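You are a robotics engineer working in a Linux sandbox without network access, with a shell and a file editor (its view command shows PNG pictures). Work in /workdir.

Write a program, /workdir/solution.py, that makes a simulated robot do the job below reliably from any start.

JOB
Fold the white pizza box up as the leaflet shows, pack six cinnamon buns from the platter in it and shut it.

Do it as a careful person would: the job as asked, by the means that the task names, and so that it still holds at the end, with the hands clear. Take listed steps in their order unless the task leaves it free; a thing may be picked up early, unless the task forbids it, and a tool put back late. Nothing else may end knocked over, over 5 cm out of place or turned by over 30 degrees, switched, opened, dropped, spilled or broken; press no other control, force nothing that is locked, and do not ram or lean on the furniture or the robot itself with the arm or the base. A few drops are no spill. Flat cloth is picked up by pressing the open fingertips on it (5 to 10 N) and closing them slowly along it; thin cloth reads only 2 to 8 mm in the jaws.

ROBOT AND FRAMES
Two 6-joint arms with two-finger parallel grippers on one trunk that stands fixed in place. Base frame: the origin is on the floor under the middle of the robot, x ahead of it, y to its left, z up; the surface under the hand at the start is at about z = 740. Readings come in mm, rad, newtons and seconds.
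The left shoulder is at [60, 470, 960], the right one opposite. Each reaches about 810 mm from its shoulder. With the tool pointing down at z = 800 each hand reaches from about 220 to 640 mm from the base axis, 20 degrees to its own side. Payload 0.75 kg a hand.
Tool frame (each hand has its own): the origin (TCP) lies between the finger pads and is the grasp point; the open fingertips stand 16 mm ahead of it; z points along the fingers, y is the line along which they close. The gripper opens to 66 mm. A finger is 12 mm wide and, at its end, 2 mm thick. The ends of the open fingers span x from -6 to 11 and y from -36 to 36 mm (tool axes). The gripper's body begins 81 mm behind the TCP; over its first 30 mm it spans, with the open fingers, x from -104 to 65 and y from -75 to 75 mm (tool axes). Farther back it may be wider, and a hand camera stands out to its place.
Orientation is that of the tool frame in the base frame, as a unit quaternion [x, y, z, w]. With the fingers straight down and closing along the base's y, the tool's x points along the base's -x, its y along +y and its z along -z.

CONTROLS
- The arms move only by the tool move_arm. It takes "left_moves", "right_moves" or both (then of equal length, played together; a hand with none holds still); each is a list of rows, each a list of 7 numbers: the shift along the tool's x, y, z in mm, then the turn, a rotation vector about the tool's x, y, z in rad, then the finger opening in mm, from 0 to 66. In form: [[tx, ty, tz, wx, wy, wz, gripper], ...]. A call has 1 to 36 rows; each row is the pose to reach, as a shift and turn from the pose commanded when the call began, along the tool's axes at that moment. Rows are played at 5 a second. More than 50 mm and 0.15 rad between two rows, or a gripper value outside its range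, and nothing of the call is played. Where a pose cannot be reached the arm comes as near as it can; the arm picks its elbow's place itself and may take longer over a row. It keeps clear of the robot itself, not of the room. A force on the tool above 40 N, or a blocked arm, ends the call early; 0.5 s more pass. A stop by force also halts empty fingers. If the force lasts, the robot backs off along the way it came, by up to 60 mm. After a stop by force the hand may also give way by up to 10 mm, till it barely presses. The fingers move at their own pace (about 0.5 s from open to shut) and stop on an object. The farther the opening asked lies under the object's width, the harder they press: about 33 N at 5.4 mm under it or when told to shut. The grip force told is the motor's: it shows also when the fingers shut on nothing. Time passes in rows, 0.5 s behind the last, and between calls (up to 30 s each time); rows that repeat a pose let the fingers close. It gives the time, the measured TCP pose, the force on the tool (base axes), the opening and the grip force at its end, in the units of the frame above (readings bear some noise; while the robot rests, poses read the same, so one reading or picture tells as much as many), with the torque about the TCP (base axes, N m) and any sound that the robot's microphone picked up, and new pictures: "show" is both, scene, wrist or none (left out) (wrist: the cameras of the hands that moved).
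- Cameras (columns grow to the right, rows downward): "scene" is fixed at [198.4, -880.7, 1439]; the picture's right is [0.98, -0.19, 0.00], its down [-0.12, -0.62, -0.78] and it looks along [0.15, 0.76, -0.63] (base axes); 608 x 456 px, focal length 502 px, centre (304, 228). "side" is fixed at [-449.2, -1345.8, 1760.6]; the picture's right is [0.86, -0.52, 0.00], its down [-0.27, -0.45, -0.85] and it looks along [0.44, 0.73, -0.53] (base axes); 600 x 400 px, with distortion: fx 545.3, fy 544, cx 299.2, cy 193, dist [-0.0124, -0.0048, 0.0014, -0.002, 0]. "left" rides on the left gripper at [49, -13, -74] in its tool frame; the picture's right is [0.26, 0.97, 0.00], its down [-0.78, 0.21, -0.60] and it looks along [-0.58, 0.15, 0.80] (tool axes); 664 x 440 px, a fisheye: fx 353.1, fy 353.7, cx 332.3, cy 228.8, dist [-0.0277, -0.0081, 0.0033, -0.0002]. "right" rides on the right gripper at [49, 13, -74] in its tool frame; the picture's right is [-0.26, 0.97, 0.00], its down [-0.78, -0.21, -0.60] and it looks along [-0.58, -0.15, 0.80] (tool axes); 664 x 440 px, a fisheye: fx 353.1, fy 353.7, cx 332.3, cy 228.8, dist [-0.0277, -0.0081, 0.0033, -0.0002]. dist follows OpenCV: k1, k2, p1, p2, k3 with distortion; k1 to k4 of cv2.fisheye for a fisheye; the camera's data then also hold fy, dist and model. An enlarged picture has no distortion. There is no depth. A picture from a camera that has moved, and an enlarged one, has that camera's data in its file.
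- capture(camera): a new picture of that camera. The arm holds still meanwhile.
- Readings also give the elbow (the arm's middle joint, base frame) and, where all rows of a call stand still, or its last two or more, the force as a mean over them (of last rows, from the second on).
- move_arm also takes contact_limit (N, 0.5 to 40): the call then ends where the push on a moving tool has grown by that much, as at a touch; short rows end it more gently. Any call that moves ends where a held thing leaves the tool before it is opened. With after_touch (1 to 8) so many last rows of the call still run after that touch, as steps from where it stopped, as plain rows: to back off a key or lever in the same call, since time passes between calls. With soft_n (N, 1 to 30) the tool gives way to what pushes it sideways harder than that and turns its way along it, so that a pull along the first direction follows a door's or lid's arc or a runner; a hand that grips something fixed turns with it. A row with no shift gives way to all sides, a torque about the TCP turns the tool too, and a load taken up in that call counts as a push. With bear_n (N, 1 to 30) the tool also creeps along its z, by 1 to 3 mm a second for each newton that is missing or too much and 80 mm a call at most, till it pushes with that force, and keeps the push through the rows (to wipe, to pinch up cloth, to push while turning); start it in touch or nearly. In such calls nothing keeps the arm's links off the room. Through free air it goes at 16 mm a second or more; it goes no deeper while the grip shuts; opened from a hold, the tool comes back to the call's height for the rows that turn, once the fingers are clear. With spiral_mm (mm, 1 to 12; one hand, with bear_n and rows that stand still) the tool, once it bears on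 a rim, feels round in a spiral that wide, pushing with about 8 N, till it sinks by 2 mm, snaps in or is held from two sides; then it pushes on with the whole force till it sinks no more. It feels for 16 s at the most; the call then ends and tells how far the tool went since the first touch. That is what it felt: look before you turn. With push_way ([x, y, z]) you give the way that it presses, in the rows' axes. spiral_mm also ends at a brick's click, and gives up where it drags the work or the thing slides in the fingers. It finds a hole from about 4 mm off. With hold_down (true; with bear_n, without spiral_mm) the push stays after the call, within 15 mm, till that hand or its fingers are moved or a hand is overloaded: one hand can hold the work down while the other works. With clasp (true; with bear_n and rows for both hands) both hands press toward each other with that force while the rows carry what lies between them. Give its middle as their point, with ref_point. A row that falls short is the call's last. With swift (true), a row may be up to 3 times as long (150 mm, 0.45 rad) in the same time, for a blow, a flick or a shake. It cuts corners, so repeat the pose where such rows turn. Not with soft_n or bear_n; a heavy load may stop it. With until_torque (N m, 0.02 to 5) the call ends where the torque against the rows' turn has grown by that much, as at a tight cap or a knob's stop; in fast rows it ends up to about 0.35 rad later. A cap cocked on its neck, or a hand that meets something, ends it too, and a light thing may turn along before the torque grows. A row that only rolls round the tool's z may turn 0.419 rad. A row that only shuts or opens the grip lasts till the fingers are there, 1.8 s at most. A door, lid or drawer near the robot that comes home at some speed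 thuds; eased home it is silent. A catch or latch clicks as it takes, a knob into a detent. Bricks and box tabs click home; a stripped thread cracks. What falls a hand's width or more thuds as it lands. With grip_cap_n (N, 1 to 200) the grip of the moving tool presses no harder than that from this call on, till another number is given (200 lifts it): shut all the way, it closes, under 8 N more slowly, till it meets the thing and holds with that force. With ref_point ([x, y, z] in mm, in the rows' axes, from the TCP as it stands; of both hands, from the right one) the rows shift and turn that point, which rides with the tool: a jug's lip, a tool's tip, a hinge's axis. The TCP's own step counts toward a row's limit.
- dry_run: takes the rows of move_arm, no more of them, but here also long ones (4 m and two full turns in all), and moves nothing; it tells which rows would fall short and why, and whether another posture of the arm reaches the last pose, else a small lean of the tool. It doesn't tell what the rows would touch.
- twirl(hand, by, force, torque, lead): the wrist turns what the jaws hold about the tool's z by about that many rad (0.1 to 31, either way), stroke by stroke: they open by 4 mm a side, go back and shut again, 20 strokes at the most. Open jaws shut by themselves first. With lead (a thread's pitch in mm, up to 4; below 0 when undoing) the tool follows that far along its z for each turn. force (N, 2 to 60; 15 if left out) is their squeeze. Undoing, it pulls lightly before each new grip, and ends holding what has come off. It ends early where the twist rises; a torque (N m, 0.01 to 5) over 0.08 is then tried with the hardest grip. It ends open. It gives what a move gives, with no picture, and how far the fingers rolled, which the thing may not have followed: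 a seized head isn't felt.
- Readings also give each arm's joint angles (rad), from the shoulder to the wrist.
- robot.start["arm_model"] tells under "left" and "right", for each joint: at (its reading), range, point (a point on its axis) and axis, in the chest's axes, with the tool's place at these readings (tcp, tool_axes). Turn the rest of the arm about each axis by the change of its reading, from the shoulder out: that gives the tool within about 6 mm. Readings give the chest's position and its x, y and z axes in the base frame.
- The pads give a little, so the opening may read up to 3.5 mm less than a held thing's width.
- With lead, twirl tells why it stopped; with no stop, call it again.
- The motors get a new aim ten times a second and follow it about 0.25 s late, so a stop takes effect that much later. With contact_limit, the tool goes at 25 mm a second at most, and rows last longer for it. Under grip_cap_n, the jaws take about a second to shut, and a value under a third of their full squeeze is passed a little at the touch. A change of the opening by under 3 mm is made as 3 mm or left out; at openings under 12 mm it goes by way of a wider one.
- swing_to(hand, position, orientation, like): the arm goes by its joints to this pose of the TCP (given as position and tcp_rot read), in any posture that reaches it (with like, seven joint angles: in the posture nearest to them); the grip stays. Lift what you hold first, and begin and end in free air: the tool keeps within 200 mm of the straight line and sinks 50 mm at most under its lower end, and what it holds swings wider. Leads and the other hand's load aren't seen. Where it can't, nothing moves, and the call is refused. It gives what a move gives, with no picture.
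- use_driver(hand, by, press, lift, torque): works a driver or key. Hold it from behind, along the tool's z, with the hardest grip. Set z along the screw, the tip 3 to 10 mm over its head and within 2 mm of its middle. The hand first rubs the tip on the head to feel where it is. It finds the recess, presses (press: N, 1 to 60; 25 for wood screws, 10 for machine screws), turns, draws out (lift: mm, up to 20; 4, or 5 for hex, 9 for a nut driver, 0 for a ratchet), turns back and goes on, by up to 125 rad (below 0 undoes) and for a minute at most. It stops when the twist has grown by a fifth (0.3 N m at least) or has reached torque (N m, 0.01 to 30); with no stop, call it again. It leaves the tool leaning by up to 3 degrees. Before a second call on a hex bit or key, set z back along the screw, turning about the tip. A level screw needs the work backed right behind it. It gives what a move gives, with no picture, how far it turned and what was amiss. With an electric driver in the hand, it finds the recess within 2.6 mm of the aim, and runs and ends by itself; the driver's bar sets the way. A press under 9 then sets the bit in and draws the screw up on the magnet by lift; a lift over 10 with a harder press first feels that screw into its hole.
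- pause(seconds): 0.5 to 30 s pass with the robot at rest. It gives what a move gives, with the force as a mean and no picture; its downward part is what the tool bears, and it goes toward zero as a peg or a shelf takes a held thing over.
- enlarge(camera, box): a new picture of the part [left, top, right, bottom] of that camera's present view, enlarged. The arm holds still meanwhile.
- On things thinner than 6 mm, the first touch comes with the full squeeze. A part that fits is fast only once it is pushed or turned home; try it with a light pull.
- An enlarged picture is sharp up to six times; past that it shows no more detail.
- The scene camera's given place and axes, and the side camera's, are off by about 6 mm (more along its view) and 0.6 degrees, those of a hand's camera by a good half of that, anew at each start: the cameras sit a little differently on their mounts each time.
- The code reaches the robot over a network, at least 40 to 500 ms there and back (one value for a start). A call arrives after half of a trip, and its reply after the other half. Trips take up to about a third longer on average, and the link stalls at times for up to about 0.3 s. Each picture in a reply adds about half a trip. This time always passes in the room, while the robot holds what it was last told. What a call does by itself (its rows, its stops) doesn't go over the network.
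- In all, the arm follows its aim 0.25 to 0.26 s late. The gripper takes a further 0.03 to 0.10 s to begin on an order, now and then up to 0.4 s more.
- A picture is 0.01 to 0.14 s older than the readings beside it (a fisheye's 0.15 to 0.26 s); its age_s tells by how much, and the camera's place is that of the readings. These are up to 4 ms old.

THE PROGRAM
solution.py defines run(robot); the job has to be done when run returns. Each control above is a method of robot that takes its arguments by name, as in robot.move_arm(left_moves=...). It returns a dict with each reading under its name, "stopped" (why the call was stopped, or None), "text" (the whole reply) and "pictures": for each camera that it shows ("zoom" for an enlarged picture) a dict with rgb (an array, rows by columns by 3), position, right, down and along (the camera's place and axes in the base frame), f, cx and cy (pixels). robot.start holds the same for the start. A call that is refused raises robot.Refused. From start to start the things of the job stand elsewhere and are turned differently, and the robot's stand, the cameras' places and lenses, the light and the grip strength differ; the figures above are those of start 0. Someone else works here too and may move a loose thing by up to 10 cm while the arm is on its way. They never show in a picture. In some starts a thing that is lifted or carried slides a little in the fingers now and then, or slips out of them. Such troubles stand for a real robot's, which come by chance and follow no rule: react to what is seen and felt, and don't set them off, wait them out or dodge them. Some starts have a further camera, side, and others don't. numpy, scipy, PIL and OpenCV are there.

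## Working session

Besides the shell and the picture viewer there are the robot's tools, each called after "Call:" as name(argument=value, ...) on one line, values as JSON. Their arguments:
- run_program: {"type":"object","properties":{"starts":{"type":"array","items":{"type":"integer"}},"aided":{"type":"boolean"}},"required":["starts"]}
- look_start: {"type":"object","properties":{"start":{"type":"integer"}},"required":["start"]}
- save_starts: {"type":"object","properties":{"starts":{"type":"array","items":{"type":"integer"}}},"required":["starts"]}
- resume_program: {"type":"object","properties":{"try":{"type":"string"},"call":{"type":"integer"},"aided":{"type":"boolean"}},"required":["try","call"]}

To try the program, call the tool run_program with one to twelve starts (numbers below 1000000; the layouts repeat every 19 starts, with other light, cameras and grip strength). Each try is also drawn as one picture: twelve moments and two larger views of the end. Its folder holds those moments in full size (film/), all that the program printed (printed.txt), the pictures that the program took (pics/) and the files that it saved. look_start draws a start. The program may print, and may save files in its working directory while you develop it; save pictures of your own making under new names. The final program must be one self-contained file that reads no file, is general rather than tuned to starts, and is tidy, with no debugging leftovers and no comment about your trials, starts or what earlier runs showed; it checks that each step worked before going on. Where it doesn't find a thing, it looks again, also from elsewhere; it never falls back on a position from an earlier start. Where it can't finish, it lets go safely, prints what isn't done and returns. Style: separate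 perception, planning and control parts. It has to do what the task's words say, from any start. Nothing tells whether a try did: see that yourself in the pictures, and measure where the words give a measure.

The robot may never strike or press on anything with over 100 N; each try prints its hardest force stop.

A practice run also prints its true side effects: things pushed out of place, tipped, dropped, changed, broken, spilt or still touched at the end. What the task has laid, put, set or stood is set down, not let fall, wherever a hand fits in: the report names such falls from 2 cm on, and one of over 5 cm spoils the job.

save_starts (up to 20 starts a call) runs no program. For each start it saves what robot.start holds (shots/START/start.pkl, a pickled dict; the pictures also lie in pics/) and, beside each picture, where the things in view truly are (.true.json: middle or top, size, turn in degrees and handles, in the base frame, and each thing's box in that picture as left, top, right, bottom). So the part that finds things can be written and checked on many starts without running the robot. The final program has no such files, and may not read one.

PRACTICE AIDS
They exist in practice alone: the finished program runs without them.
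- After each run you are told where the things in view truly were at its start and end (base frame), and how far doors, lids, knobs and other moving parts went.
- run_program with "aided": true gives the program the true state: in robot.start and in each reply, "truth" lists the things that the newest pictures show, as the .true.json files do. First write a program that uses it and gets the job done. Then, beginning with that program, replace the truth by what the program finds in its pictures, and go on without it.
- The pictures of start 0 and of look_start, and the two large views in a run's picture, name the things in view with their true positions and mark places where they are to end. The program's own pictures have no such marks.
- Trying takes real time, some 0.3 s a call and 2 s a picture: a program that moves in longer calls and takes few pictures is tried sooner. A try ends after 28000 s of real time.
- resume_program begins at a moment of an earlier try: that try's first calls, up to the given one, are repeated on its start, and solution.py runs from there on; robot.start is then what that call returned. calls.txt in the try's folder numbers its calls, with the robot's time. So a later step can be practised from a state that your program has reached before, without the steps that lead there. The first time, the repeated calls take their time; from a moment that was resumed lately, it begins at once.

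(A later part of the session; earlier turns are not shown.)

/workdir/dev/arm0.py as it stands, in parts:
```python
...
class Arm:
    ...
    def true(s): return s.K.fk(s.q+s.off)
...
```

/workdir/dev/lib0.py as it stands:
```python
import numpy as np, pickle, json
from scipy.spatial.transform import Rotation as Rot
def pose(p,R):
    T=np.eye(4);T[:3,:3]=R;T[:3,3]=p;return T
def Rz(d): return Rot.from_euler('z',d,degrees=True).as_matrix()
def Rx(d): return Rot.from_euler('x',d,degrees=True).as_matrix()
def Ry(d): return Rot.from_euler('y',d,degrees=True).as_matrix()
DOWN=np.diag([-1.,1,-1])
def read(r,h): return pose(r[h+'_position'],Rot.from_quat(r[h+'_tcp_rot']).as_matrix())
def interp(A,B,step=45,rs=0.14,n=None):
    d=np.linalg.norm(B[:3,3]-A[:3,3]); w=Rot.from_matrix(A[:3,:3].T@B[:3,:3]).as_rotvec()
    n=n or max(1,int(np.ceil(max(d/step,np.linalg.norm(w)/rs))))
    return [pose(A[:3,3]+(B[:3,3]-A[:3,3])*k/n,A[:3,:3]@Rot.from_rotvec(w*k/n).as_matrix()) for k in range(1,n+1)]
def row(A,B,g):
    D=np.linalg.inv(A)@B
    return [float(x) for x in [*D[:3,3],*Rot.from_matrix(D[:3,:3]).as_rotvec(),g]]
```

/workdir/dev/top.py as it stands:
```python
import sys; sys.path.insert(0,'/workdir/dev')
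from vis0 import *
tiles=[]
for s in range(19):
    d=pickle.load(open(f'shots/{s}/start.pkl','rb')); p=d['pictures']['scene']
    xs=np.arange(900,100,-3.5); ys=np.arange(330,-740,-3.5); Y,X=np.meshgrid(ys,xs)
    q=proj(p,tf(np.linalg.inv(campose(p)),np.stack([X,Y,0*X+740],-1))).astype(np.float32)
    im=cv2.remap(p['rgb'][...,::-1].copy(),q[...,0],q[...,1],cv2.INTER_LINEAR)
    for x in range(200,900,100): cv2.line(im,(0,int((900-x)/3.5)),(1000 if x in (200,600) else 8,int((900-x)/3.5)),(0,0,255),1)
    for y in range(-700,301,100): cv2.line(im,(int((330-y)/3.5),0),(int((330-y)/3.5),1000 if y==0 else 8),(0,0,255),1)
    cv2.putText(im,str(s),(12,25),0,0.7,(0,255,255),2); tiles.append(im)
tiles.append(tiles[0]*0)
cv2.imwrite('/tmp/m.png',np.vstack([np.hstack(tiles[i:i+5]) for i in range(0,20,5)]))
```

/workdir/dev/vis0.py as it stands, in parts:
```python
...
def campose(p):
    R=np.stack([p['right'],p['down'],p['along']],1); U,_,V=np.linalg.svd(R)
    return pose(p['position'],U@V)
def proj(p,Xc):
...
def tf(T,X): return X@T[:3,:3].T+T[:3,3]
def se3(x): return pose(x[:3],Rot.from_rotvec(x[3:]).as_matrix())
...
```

```bash
cd /workdir; grep -v '^   tilt' runs/030_start13/log.txt | cut -c1-110 | head -34
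```

```text
== d0
drag r t9 e-11,2,1 F-16,-4,22 h3.2,4.3 g 64.4 0.1   [392 -218 741 0 t0]
end r t12 e1,-0,-1 F-0,0,-6 h73.8,74.0 g 66.0 0.1   [392 -218 742 0 t0]
CKPT d0 call 6
== rs
press r t23 e-0,0,3 F2,-1,29 h6.1,3.2 g 65.6 0.0   [392 -218 742 1 t0]
shut r t30 e-12,0,2 F-11,-4,35 h3.7,2.8 g 45.6 5.6   [392 -218 742 1 t0] | rfe 1 | rbe 1
tilt 16/0 r t36 e-19,1,0 F-16,-6,26 h3.1,3.1 g 0.0 19.6   [393 -218 742 1 t0] | rfe 1 | rbe 1
tilt 21/0 r t37 e-19,1,0 F-16,-5,24 h3.2,3.2 g 0.0 20.2   [393 -218 742 1 t0] | rfe 1 | rbe 1
back -2/66 r t41 e-3,1,1 F0,2,18 h3.1,2.1 g 65.4 0.0   [406 -215 741 2 t0] | rfe 1 | rbe 1
press r t50 e2,3,4 F2,0,24 h6.6,3.1 g 65.8 0.1   [405 -214 741 2 t0] | rfe 1 | rbe 1
shut r t57 e-10,3,2 F-8,1,33 h4.2,3.0 g 45.6 4.6   [406 -214 741 2 t0] | rfe 1 | rbe 1
tilt 16/0 r t63 e-20,3,0 F-16,-5,23 h3.1,3.1 g 0.0 2.7   [407 -214 741 2 t0] | rfe 1 | rbe 1
tilt 21/0 r t64 e-18,2,0 F-14,-4,23 h3.1,3.1 g 0.0 3.8   [409 -213 742 2 t0] | rfe 1 | rbe 1
back -2/66 r t68 e-4,3,0 F-1,3,19 h3.2,1.6 g 65.2 0.1   [419 -212 741 2 t0] | rbe 1
press r t77 e0,-1,0 F-0,0,20 h3.3,0.3 g 66.0 0.2   [420 -212 741 2 t0] | rbe 1
shut r t88 e-2,-1,0 F-4,-1,19 h3.2,0.4 g 65.2 7.2   [420 -212 741 2 t0] | rbe 1
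tilt 16/65 r t94 e3,-1,-1 F-1,0,11 h3.7,18.0 g 52.8 0.0   [418 -212 742 2 t0] | rs 2 | rbe 1
back -2/66 r t97 e-2,-1,1 F-1,2,19 h3.5,2.1 g 65.8 0.7   [418 -212 741 2 t0] | rbe 1
press r t105 e-0,1,3 F-2,-3,24 h5.9,2.9 g 65.6 0.1   [418 -212 742 2 t0] | rbe 1
shut r t113 e-12,1,2 F-8,-3,28 h3.4,2.7 g 42.0 5.0   [420 -211 742 2 t0] | rbe 1
tilt 16/0 r t118 e-19,1,0 F-15,-7,24 h3.2,3.2 g 0.0 10.6   [422 -210 742 2 t0] | rbe 1
tilt 21/0 r t120 e-19,1,-0 F-17,-7,25 h2.9,2.9 g 0.0 10.7   [422 -210 742 2 t0] | rbe 1
back -2/66 r t123 e-5,3,1 F-0,3,18 h3.3,2.3 g 64.8 0.0   [433 -209 742 2 t0] | rbe 1
press r t132 e-1,-0,1 F-1,-1,15 h3.5,0.4 g 65.2 0.0   [434 -208 741 2 t0] | rs 2 | rbe 1
shut r t139 e-3,0,1 F-5,-2,19 h3.5,0.7 g 64.4 6.6   [434 -208 741 2 t0] | rs 2 | rbe 1
tilt 16/64 r t144 e-1,-0,0 F-4,-2,15 h3.5,20.4 g 62.8 7.2   [434 -208 741 2 t0] | rs 25 | rbe 1
tilt 21/63 r t146 e-1,-0,1 F-5,-3,17 h3.6,25.6 g 62.2 4.7   [434 -208 741 2 t0] | rs 31 | rbe 1
back -2/66 r t149 e-1,0,1 F3,3,15 h3.5,1.7 g 65.4 0.0   [434 -208 741 2 t0] | rs 11 | rbe 1
press r t156 e1,1,0 F2,2,14 h3.4,0.8 g 65.6 0.7   [435 -207 741 2 t0] | rs 9 | rbe 1
tilt 26/63 r t166 e1,1,0 F-4,-1,16 h3.9,30.1 g 61.2 5.3   [435 -207 741 2 t0] | rs 43 | rbe 1
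tilt 36/61 r t168 e-2,1,-1 F-5,-1,15 h4.5,36.1 g 53.4 5.6   [438 -207 741 2 t0] | rs 51 | rbe 1
tilt 45/53 r t170 e-7,0,1 F-11,-5,18 h4.5,40.5 g 50.4 6.3   [438 -207 741 2 t0] | rs 58 | rbe 1
back -2/66 r t173 e-8,1,1 F-6,-0,26 h3.2,2.3 g 64.4 0.1   [438 -207 741 2 t0] | rs 27 | rbe 1
```

```bash
cd /workdir
python3 - <<'E'
import pickle,numpy as np,cv2,sys,json,glob
sys.path.insert(0,'dev'); from vis0 import *
np.set_printoptions(suppress=True,precision=2,linewidth=150)
for s in (0,1,12,13):
    d=pickle.load(open(f'shots/{s}/start.pkl','rb'))
    for h in ('right','left'):
        p=d['pictures'][h]; M=np.linalg.inv(read(d,h))@campose(p); print(s,h,M[:3,3],M[:3,2],p['f'],p['cx'],p['cy'],p['rgb'].shape)
f=sorted(glob.glob('runs/006_start13/pics/*right.png')); print(len(f))
im=cv2.imread(f[3]); c=im[100:330,130:540]; cv2.imwrite('/tmp/m.png',cv2.resize((255*(c/255.)**.6).astype(np.uint8),None,fx=3.3,fy=3.3,interpolation=cv2.INTER_CUBIC))
E
```

```text
0 right [ 48.52  13.42 -73.4 ] [-0.57 -0.15  0.8 ] 353.1 332.3 228.8 (440, 664, 3)
0 left [ 48.93 -13.08 -75.54] [-0.58  0.15  0.8 ] 353.1 332.3 228.8 (440, 664, 3)
1 right [ 48.15  12.87 -73.17] [-0.58 -0.15  0.8 ] 353.1 332.3 228.8 (440, 664, 3)
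1 left [ 48.96 -12.79 -75.28] [-0.58  0.16  0.8 ] 353.1 332.3 228.8 (440, 664, 3)
12 right [ 48.35  13.45 -73.52] [-0.58 -0.15  0.8 ] 353.1 332.3 228.8 (440, 664, 3)
12 left [ 48.25 -13.18 -75.2 ] [-0.58  0.15  0.8 ] 353.1 332.3 228.8 (440, 664, 3)
13 right [ 48.16  12.56 -73.36] [-0.58 -0.15  0.8 ] 353.1 332.3 228.8 (440, 664, 3)
13 left [ 49.16 -12.83 -75.41] [-0.58  0.15  0.8 ] 353.1 332.3 228.8 (440, 664, 3)
17
```

View /tmp/m.png

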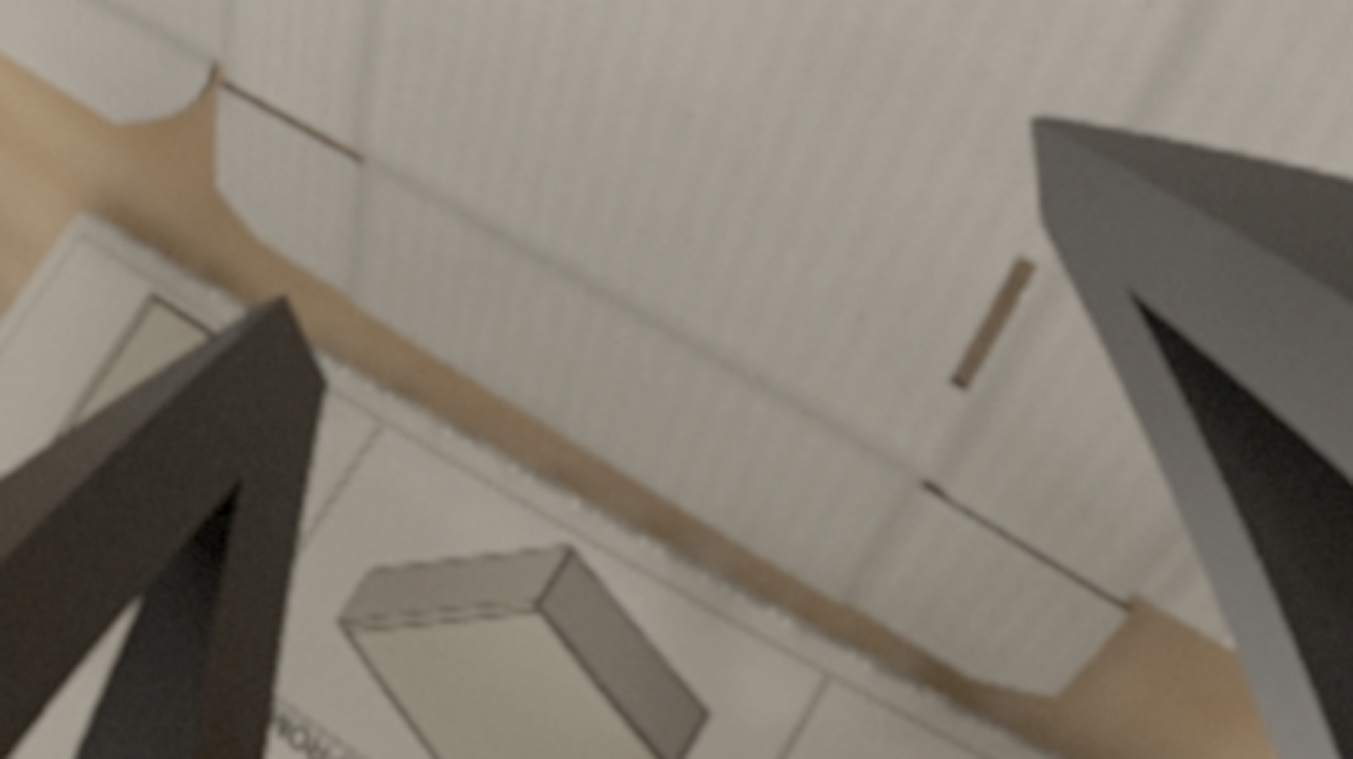

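```bash
cd /workdir; python3 dev/top.py; python3 -c "
import json,glob
for s in range(19):
    for f in glob.glob(f'shots/{s}/pics/*.true.json'):
        T=json.load(open(f)); T=T if isinstance(T,list) else T.get('things',T)
        l=[t for t in T if 'leaflet' in t['name']]
        if l: print(s,l[0]['centre'],l[0].get('size'),l[0]['yaw']); break
"
```

```text
(no output)
```

View /tmp/m.png

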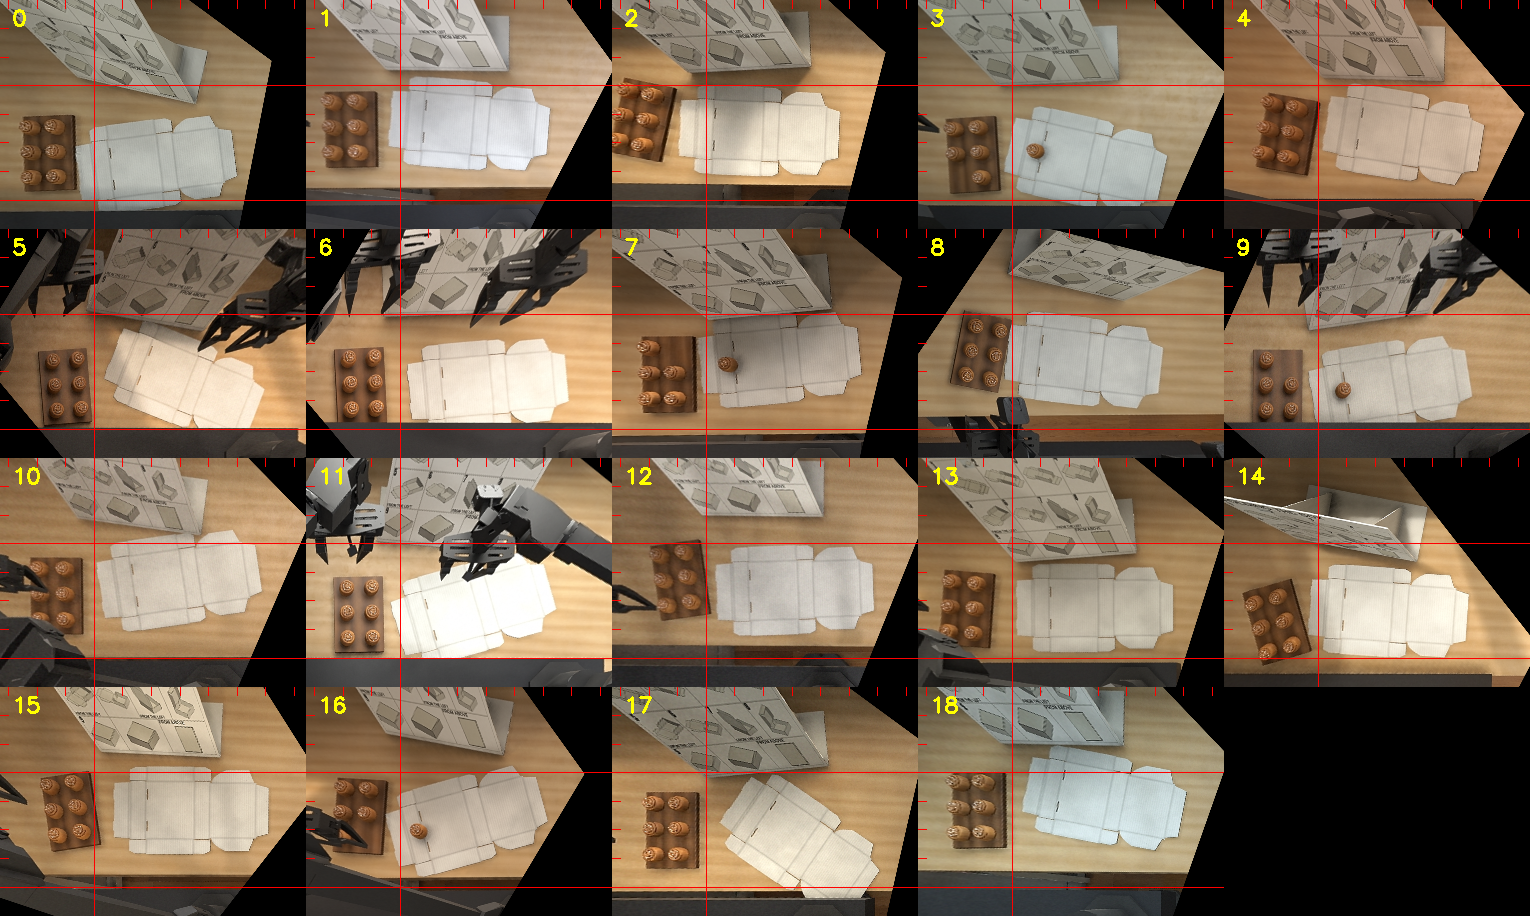

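```bash
cd /workdir; cat > dev/fing.py <<'E'
import sys; sys.path.insert(0,'/workdir/dev')
from vis0 import *
from scipy.optimize import least_squares
np.set_printoptions(suppress=True,precision=2,linewidth=150)
def model(s,g):
    x0,x1,k1,k2,m,t=s; P=[];T=[];N=[]
    for sg in (-1,1):
        y=sg*g/2
        for a,d,ts,n in (([x0,y,16],[x1-x0,0,0],np.linspace(.15,.85,8),[0,0,1]),([x0,y,16],[-k1,0,-1],np.linspace(2,24,10),[-1,0,0]),([x1,y+sg*t,16],[k2,sg*m,-1],np.linspace(3,24,10),[1,sg,0])):
            for u in ts: P.append(np.array(a)+u*np.array(d));T.append(d/np.linalg.norm(d));N.append(n)
    return np.array(P),np.array(T),np.array(N,float)
def meas(p,Tc,s,g,rg):
    X,T,N=model(s,g); I=np.log(gaussian_filter(p['rgb'].astype(float).mean(-1),.7)+8)
    q=proj(p,tf(Tc,X)); t=proj(p,tf(Tc,X+T*.1))-q; o=proj(p,tf(Tc,X+N*.1))-q
    n=np.c_[t[:,1],-t[:,0]]; n/=np.linalg.norm(n,axis=1)[:,None]; n*=np.sign((n*o).sum(1))[:,None]
    ss=np.arange(-rg-1,rg+1.01,.5); S=q[:,None]+n[:,None]*ss[None,:,None]
    v=np.exp(map_coordinates(I,[S[...,1],S[...,0]],order=1,mode='nearest')); G=v[:,2:]-v[:,:-2]
    k=np.clip(G.argmax(1),1,G.shape[1]-2); i=np.arange(len(k)); g0,g1,g2=G[i,k-1],G[i,k],G[i,k+1]
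    off=ss[1:-1][k]+.5*np.clip(.5*(g0-g2)/(g0-2*g1+g2-1e-9),-1,1)
    return q+n*off[:,None],n,g1>5
D=[]
for s in range(19):
    d=pickle.load(open(f'shots/{s}/start.pkl','rb'))
    for h in ('right','left'):
        p=d['pictures'][h]; D.append([p,np.linalg.inv(read(d,h))@campose(p),d[h+'_finger_gap'],np.zeros(6),h,s])
sh=np.array([-6,6,.3,.3,.3,2]); sig=np.array([3,3,6,.005,.005,.005])
def res(e,x,sh,m): return ((proj(e[0],tf(np.linalg.inv(e[1]@se3(x*sig)),model(sh,e[2])[0]))-m[0])*m[1]).sum(1)*m[2]
for rg in (24,16,10,6,4,3,3,3):
    Ms=[]
    for e in D:
        m=meas(e[0],np.linalg.inv(e[1]@se3(e[3]*sig)),sh,e[2],rg); Ms.append(m)
        e[3]=least_squares(lambda x:np.r_[res(e,x,sh,m)/max(.5,rg/4),x],e[3],loss='soft_l1').x
    free=[2,3,4,5]
    def f(z):
        s2=sh.copy(); s2[free]=z[:4]; return np.concatenate([res(e,e[3]+np.r_[z[4:7],0,0,0],s2,m) for e,m in zip(D,Ms)])
    z=least_squares(f,np.r_[sh[free],0,0,0],loss='cauchy',f_scale=max(.5,rg/4)).x; sh[free]=z[:4]
    for e in D: e[3][:3]+=z[4:7]
    print(rg,sh,np.median(abs(f(np.r_[z[:4],0,0,0]))))
for h in ('right','left'):
    A=np.array([e[3]*sig for e in D if e[4]==h]); A[:,3:]*=57.3; print(h,'mean',A.mean(0),'med',np.median(A,0),'std',A.std(0))
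print([(e[5],e[4][0],round(np.median(abs(res(e,e[3],sh,m))),2)) for e,m in zip(D,Ms) if np.median(abs(res(e,e[3],sh,m)))>.25])
print([(e[5],e[4][0],(e[3]*sig)[:3].round(1).tolist()) for e in D if e[5] in(12,13)])
ims=[]
for e in (D[26],D[27]):
    im=e[0]['rgb'][...,::-1].copy()
    for x,y in proj(e[0],tf(np.linalg.inv(e[1]@se3(e[3]*sig)),model(sh,e[2])[0])): cv2.circle(im,(int(round(x)),int(round(y))),1,(0,0,255),-1)
    ims.append(im)
cv2.imwrite('/tmp/m.png',np.hstack(ims))
E
python3 dev/fing.py
```

```text
24 [-6.    6.    0.11  0.17  0.59 -2.41] 0.8331603170507449
16 [-6.    6.    0.13  0.16  0.56 -2.71] 0.5167782829173315
10 [-6.    6.    0.14  0.17  0.56 -3.51] 0.41066667024088455
6 [-6.    6.    0.15  0.17  0.53 -4.06] 0.33239567252355684
4 [-6.    6.    0.15  0.18  0.51 -4.53] 0.25998092255405125
3 [-6.    6.    0.15  0.19  0.49 -4.78] 0.2039130709910641
3 [-6.    6.    0.16  0.19  0.48 -5.02] 0.1926399619926397
3 [-6.    6.    0.16  0.2   0.48 -5.32] 0.18990813576384014
right mean [0.13 3.97 2.38 0.05 0.67 0.66] med [0.14 4.36 4.27 0.06 0.7  0.66] std [1.58 1.66 4.54 0.08 0.31 0.29]
left mean [-0.03  3.42  1.93  0.07 -0.66 -0.66] med [-0.28  3.22  1.34  0.04 -0.62 -0.63] std [1.4  1.79 3.51 0.08 0.31 0.23]
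[(0, 'r', np.float64(0.31)), (14, 'l', np.float64(0.3))]
[(12, 'r', [0.6, 6.2, -5.3]), (12, 'l', [-2.6, 4.4, -1.1]), (13, 'r', [-0.0, 2.0, 4.4]), (13, 'l', [1.1, 2.6, 1.8])]
```

View /tmp/m.png

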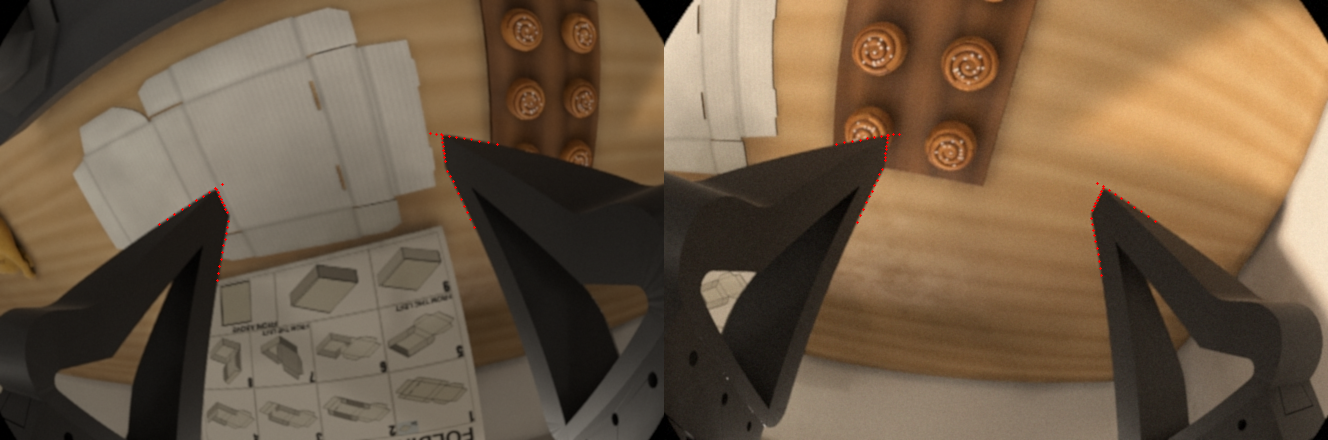

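```bash
cd /workdir; python3 - <<'E'
s=open('dev/fing.py').read()
s=s.replace("x0,x1,k1,k2,m,t=s;","x0,x1,k1,k2,m,t,dy,z=s;").replace("y=sg*g/2","y=sg*(g/2+dy)").replace(",16],",",z],")
s=s.replace("sh=np.array([-6,6,.3,.3,.3,2])","sh=np.array([-6,1,.16,.25,.4,0,0,16])")
a=s.index("    free=["); b=s.index("for h in ('right','left'):\n    A=")
s=s[:a]+"""    free=[0,1,2,3,4,6]; n=len(free)
    def f(z):
        s2=sh.copy(); s2[free]=z[:n]; c=np.r_[z[n:],0,0,0]
        return np.concatenate([res(e,e[3]+c,s2,m)/.5 for e,m in zip(D,Ms)]+[30*(np.mean([e[3] for e in D],0)+c)[:3]])
    z=least_squares(f,np.r_[sh[free],0,0,0],loss='soft_l1',f_scale=max(1,rg/2)).x; sh[free]=z[:n]
    for e in D: e[3][:3]+=z[n:]
    print(rg,sh,np.median(abs(f(np.r_[z[:n],0,0,0])))/2)
"""+s[b:]
s=s.replace("(24,16,10,6,4,3,3,3)","(24,16,10,6,4,3,3,3,3,3)").replace("ims.append(im)","ims.append(cv2.resize(im[100:300,140:540],None,fx=1.8,fy=1.8))").replace("1,(0,0,255)","0,(0,0,255)")
open('dev/fing.py','w').write(s)
E
python3 dev/fing.py
```

```text
24 [-6.34  2.54  0.15  0.2   0.29  0.   -0.01 16.  ] 2.1954887516871446
16 [-6.92  2.38  0.16  0.27  0.18  0.    0.2  16.  ] 1.333295604516635
10 [-7.19  2.5   0.17  0.31  0.08  0.    0.67 16.  ] 0.8490799921167731
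6 [-7.42  2.57  0.18  0.33  0.03  0.    0.99 16.  ] 0.5233835241595501
4 [-7.55  2.68  0.18  0.33  0.02  0.    1.01 16.  ] 0.31603419013661715
3 [-7.64  2.74  0.17  0.33  0.03  0.    0.98 16.  ] 0.23158710416321887
3 [-7.7   2.79  0.17  0.33  0.03  0.    0.97 16.  ] 0.21564158257755273
3 [-7.74  2.81  0.17  0.33  0.03  0.    0.99 16.  ] 0.22129375157644215
3 [-7.75  2.83  0.17  0.33  0.03  0.    0.96 16.  ] 0.220831740705549
3 [-7.76  2.86  0.16  0.32  0.03  0.    0.92 16.  ] 0.22372742968168152
right mean [ 0.53  3.7   2.63 -0.06  0.61  0.88] med [0.49 5.71 2.66 0.16 0.55 0.87] std [1.71 6.2  8.39 0.77 0.34 0.48]
left mean [-0.32  0.23  4.83 -0.17 -0.56 -0.82] med [-0.19  4.08  0.38  0.09 -0.5  -0.72] std [1.49 7.92 9.52 0.89 0.34 0.55]
[(0, 'r', np.float64(0.35)), (2, 'r', np.float64(0.25)), (3, 'l', np.float64(0.31)), (5, 'r', np.float64(0.3)), (6, 'r', np.float64(0.26)), (8, 'l', np.float64(0.37)), (12, 'r', np.float64(0.28)), (17, 'l', np.float64(0.31)), (18, 'r', np.float64(0.38))]
[(12, 'r', [1.1, 8.2, -7.3]), (12, 'l', [-3.1, 6.4, -3.0]), (13, 'r', [0.5, 4.0, 2.7]), (13, 'l', [0.4, 5.0, -0.0])]
```

```bash
cd /workdir; python3 - <<'E'
s=open('dev/fing.py').read()
a=s.index("sh=np.array"); b=s.index("for h in ('right','left'):\n    A=")
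s=s[:a]+"""sh=np.array([-2.5,7.5,.17,.25,.3,0,0,16]); sig=np.array([3,3,5,.005,.005,.005])
def res(e,x,sh,m): return ((proj(e[0],tf(np.linalg.inv(e[1]@se3(x*sig)),model(sh,e[2])[0]))-m[0])*m[1]).sum(1)*m[2]
free=[0,1,2,3,4,5,6]; n=len(free)
for it,rg in enumerate((20,12,8,5,4,3,3,3,3)):
    Ms=[meas(e[0],np.linalg.inv(e[1]@se3(e[3]*sig)),sh,e[2],rg) for e in D]
    for k in range(4):
        N=n+6*len(D); H=np.zeros((N,N)); g=np.zeros(N)
        for i,(e,m) in enumerate(zip(D,Ms)):
            def f(z):
                s2=sh.copy(); s2[free]+=z[:n]; return res(e,e[3]+z[n:],s2,m)
            r=f(np.zeros(n+6)); J=np.stack([(f(d*1e-3)-r)/1e-3 for d in np.eye(n+6)],1)
            w=1/(1+(r/max(.4,rg/4))**2)/max(.7,rg/3)**2; ix=np.r_[:n,n+6*i:n+6*i+6]
            H[np.ix_(ix,ix)]+=J.T@(J*w[:,None])+np.diag([1e-3]*n+[1]*6); g[ix]+=J.T@(w*r)+np.r_[np.zeros(n),e[3]]
        H[5,5]+=20; g[5]+=20*(sh[5]-1)
        z=-np.linalg.solve(H,g); sh[free]+=z[:n]
        for i,e in enumerate(D): e[3]=e[3]+z[n+6*i:n+6*i+6]
    print(rg,sh,np.median([np.median(abs(res(e,e[3],sh,m))) for e,m in zip(D,Ms)]))
print(np.sqrt(np.diag(np.linalg.inv(H)))[:n+6])
"""+s[b:]
open('dev/fing.py','w').write(s)
E
python3 dev/fing.py
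```

```text
20 [-1.43  8.7   0.18  0.21  0.4   1.   -0.06 16.  ] 0.4274728382462394
12 [-1.26  8.79  0.18  0.21  0.41  1.   -0.16 16.  ] 0.3534451795030899
8 [-1.2   8.81  0.19  0.22  0.38  0.98 -0.18 16.  ] 0.3112736161999358
5 [-1.11  8.85  0.19  0.23  0.35  0.91 -0.21 16.  ] 0.24113212498650985
4 [-1.08  8.87  0.2   0.23  0.34  0.85 -0.21 16.  ] 0.20275902473053878
3 [-1.05  8.91  0.2   0.23  0.33  0.75 -0.22 16.  ] 0.16953941144911355
3 [-1.06  8.91  0.2   0.23  0.33  0.75 -0.21 16.  ] 0.17359951307278612
3 [-1.06  8.91  0.2   0.23  0.33  0.76 -0.21 16.  ] 0.17865979644943342
3 [-1.06  8.91  0.2   0.23  0.33  0.75 -0.21 16.  ] 0.1775242863968558
[0.57 0.55 0.   0.01 0.02 0.2  0.26 0.17 0.2  0.16 0.85 0.92 0.36]
right mean [0.09 0.19 0.49 0.06 0.12 0.28] med [-0.13  0.63  2.42  0.08  0.14  0.3 ] std [1.83 1.65 4.49 0.08 0.05 0.22]
left mean [-0.02 -0.37  0.04  0.08 -0.11 -0.28] med [-0.15 -0.46 -0.58  0.08 -0.1  -0.24] std [1.76 1.79 3.46 0.08 0.05 0.18]
[(9, 'l', np.float64(0.28)), (16, 'r', np.float64(0.26))]
[(12, 'r', [1.5, 2.3, -7.1]), (12, 'l', [-4.2, 0.5, -2.7]), (13, 'r', [-0.1, -1.8, 2.4]), (13, 'l', [1.3, -1.1, -0.1])]
```

View /tmp/m.png

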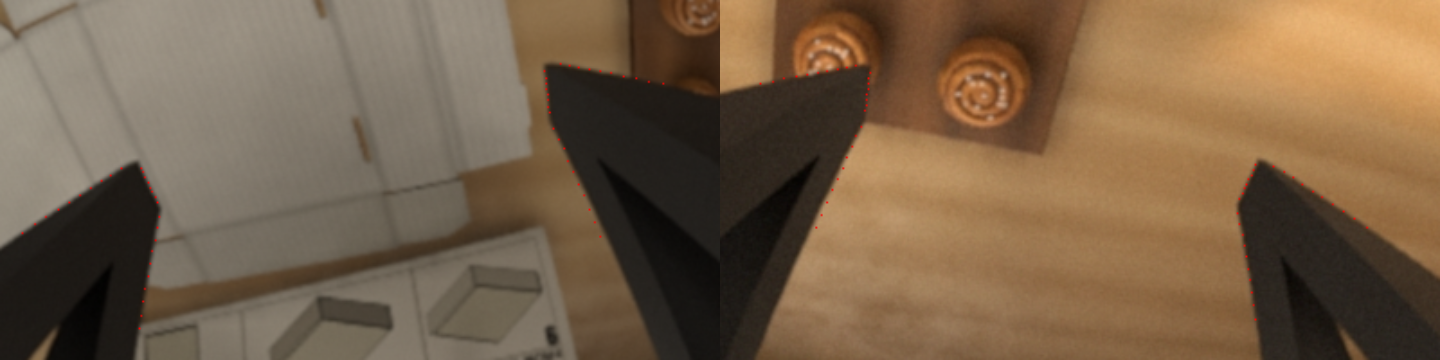

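```bash
cd /workdir; sed -i 's/x0,x1,k1,k2,m,t,dy,z=s;/x0,x1,k1,k2,m,t,dy,k3,z=s;/; s/\[-k1,0,-1\]/[-k1,sg*k3,-1]/; s/sh=np.array(\[-2.5,7.5,.17,.25,.3,0,0,16\])/sh=np.array([-1,9,.17,.23,.33,.7,0,0.03,16])/; s/free=\[0,1,2,3,4,5,6\]/free=[0,1,2,3,4,5,6,7]/' dev/fing.py; python3 dev/fing.py | tail -7
```

```text
3 [-1.26  8.77  0.35  0.19  0.46  1.21 -0.24  0.09 16.  ] 0.11052086203521379
3 [-1.25  8.77  0.35  0.19  0.46  1.21 -0.24  0.09 16.  ] 0.11198793721888037
[0.57 0.55 0.01 0.01 0.02 0.21 0.26 0.   0.17 0.2  0.16 0.86 0.91 0.35]
right mean [ 0.47  0.08  0.54  0.01 -0.01  0.09] med [ 0.23  0.38  2.48  0.02 -0.02  0.08] std [1.89 1.73 4.54 0.06 0.05 0.22]
left mean [-0.37 -0.51  0.06  0.01 -0.   -0.08] med [-0.63 -0.7  -0.5   0.02  0.01 -0.03] std [1.8  1.91 3.49 0.05 0.06 0.17]
[(0, 'r', np.float64(0.27))]
[(12, 'r', [1.8, 2.2, -7.1]), (12, 'l', [-4.5, 0.3, -2.6]), (13, 'r', [0.2, -2.0, 2.5]), (13, 'l', [0.9, -1.4, -0.1])]
```

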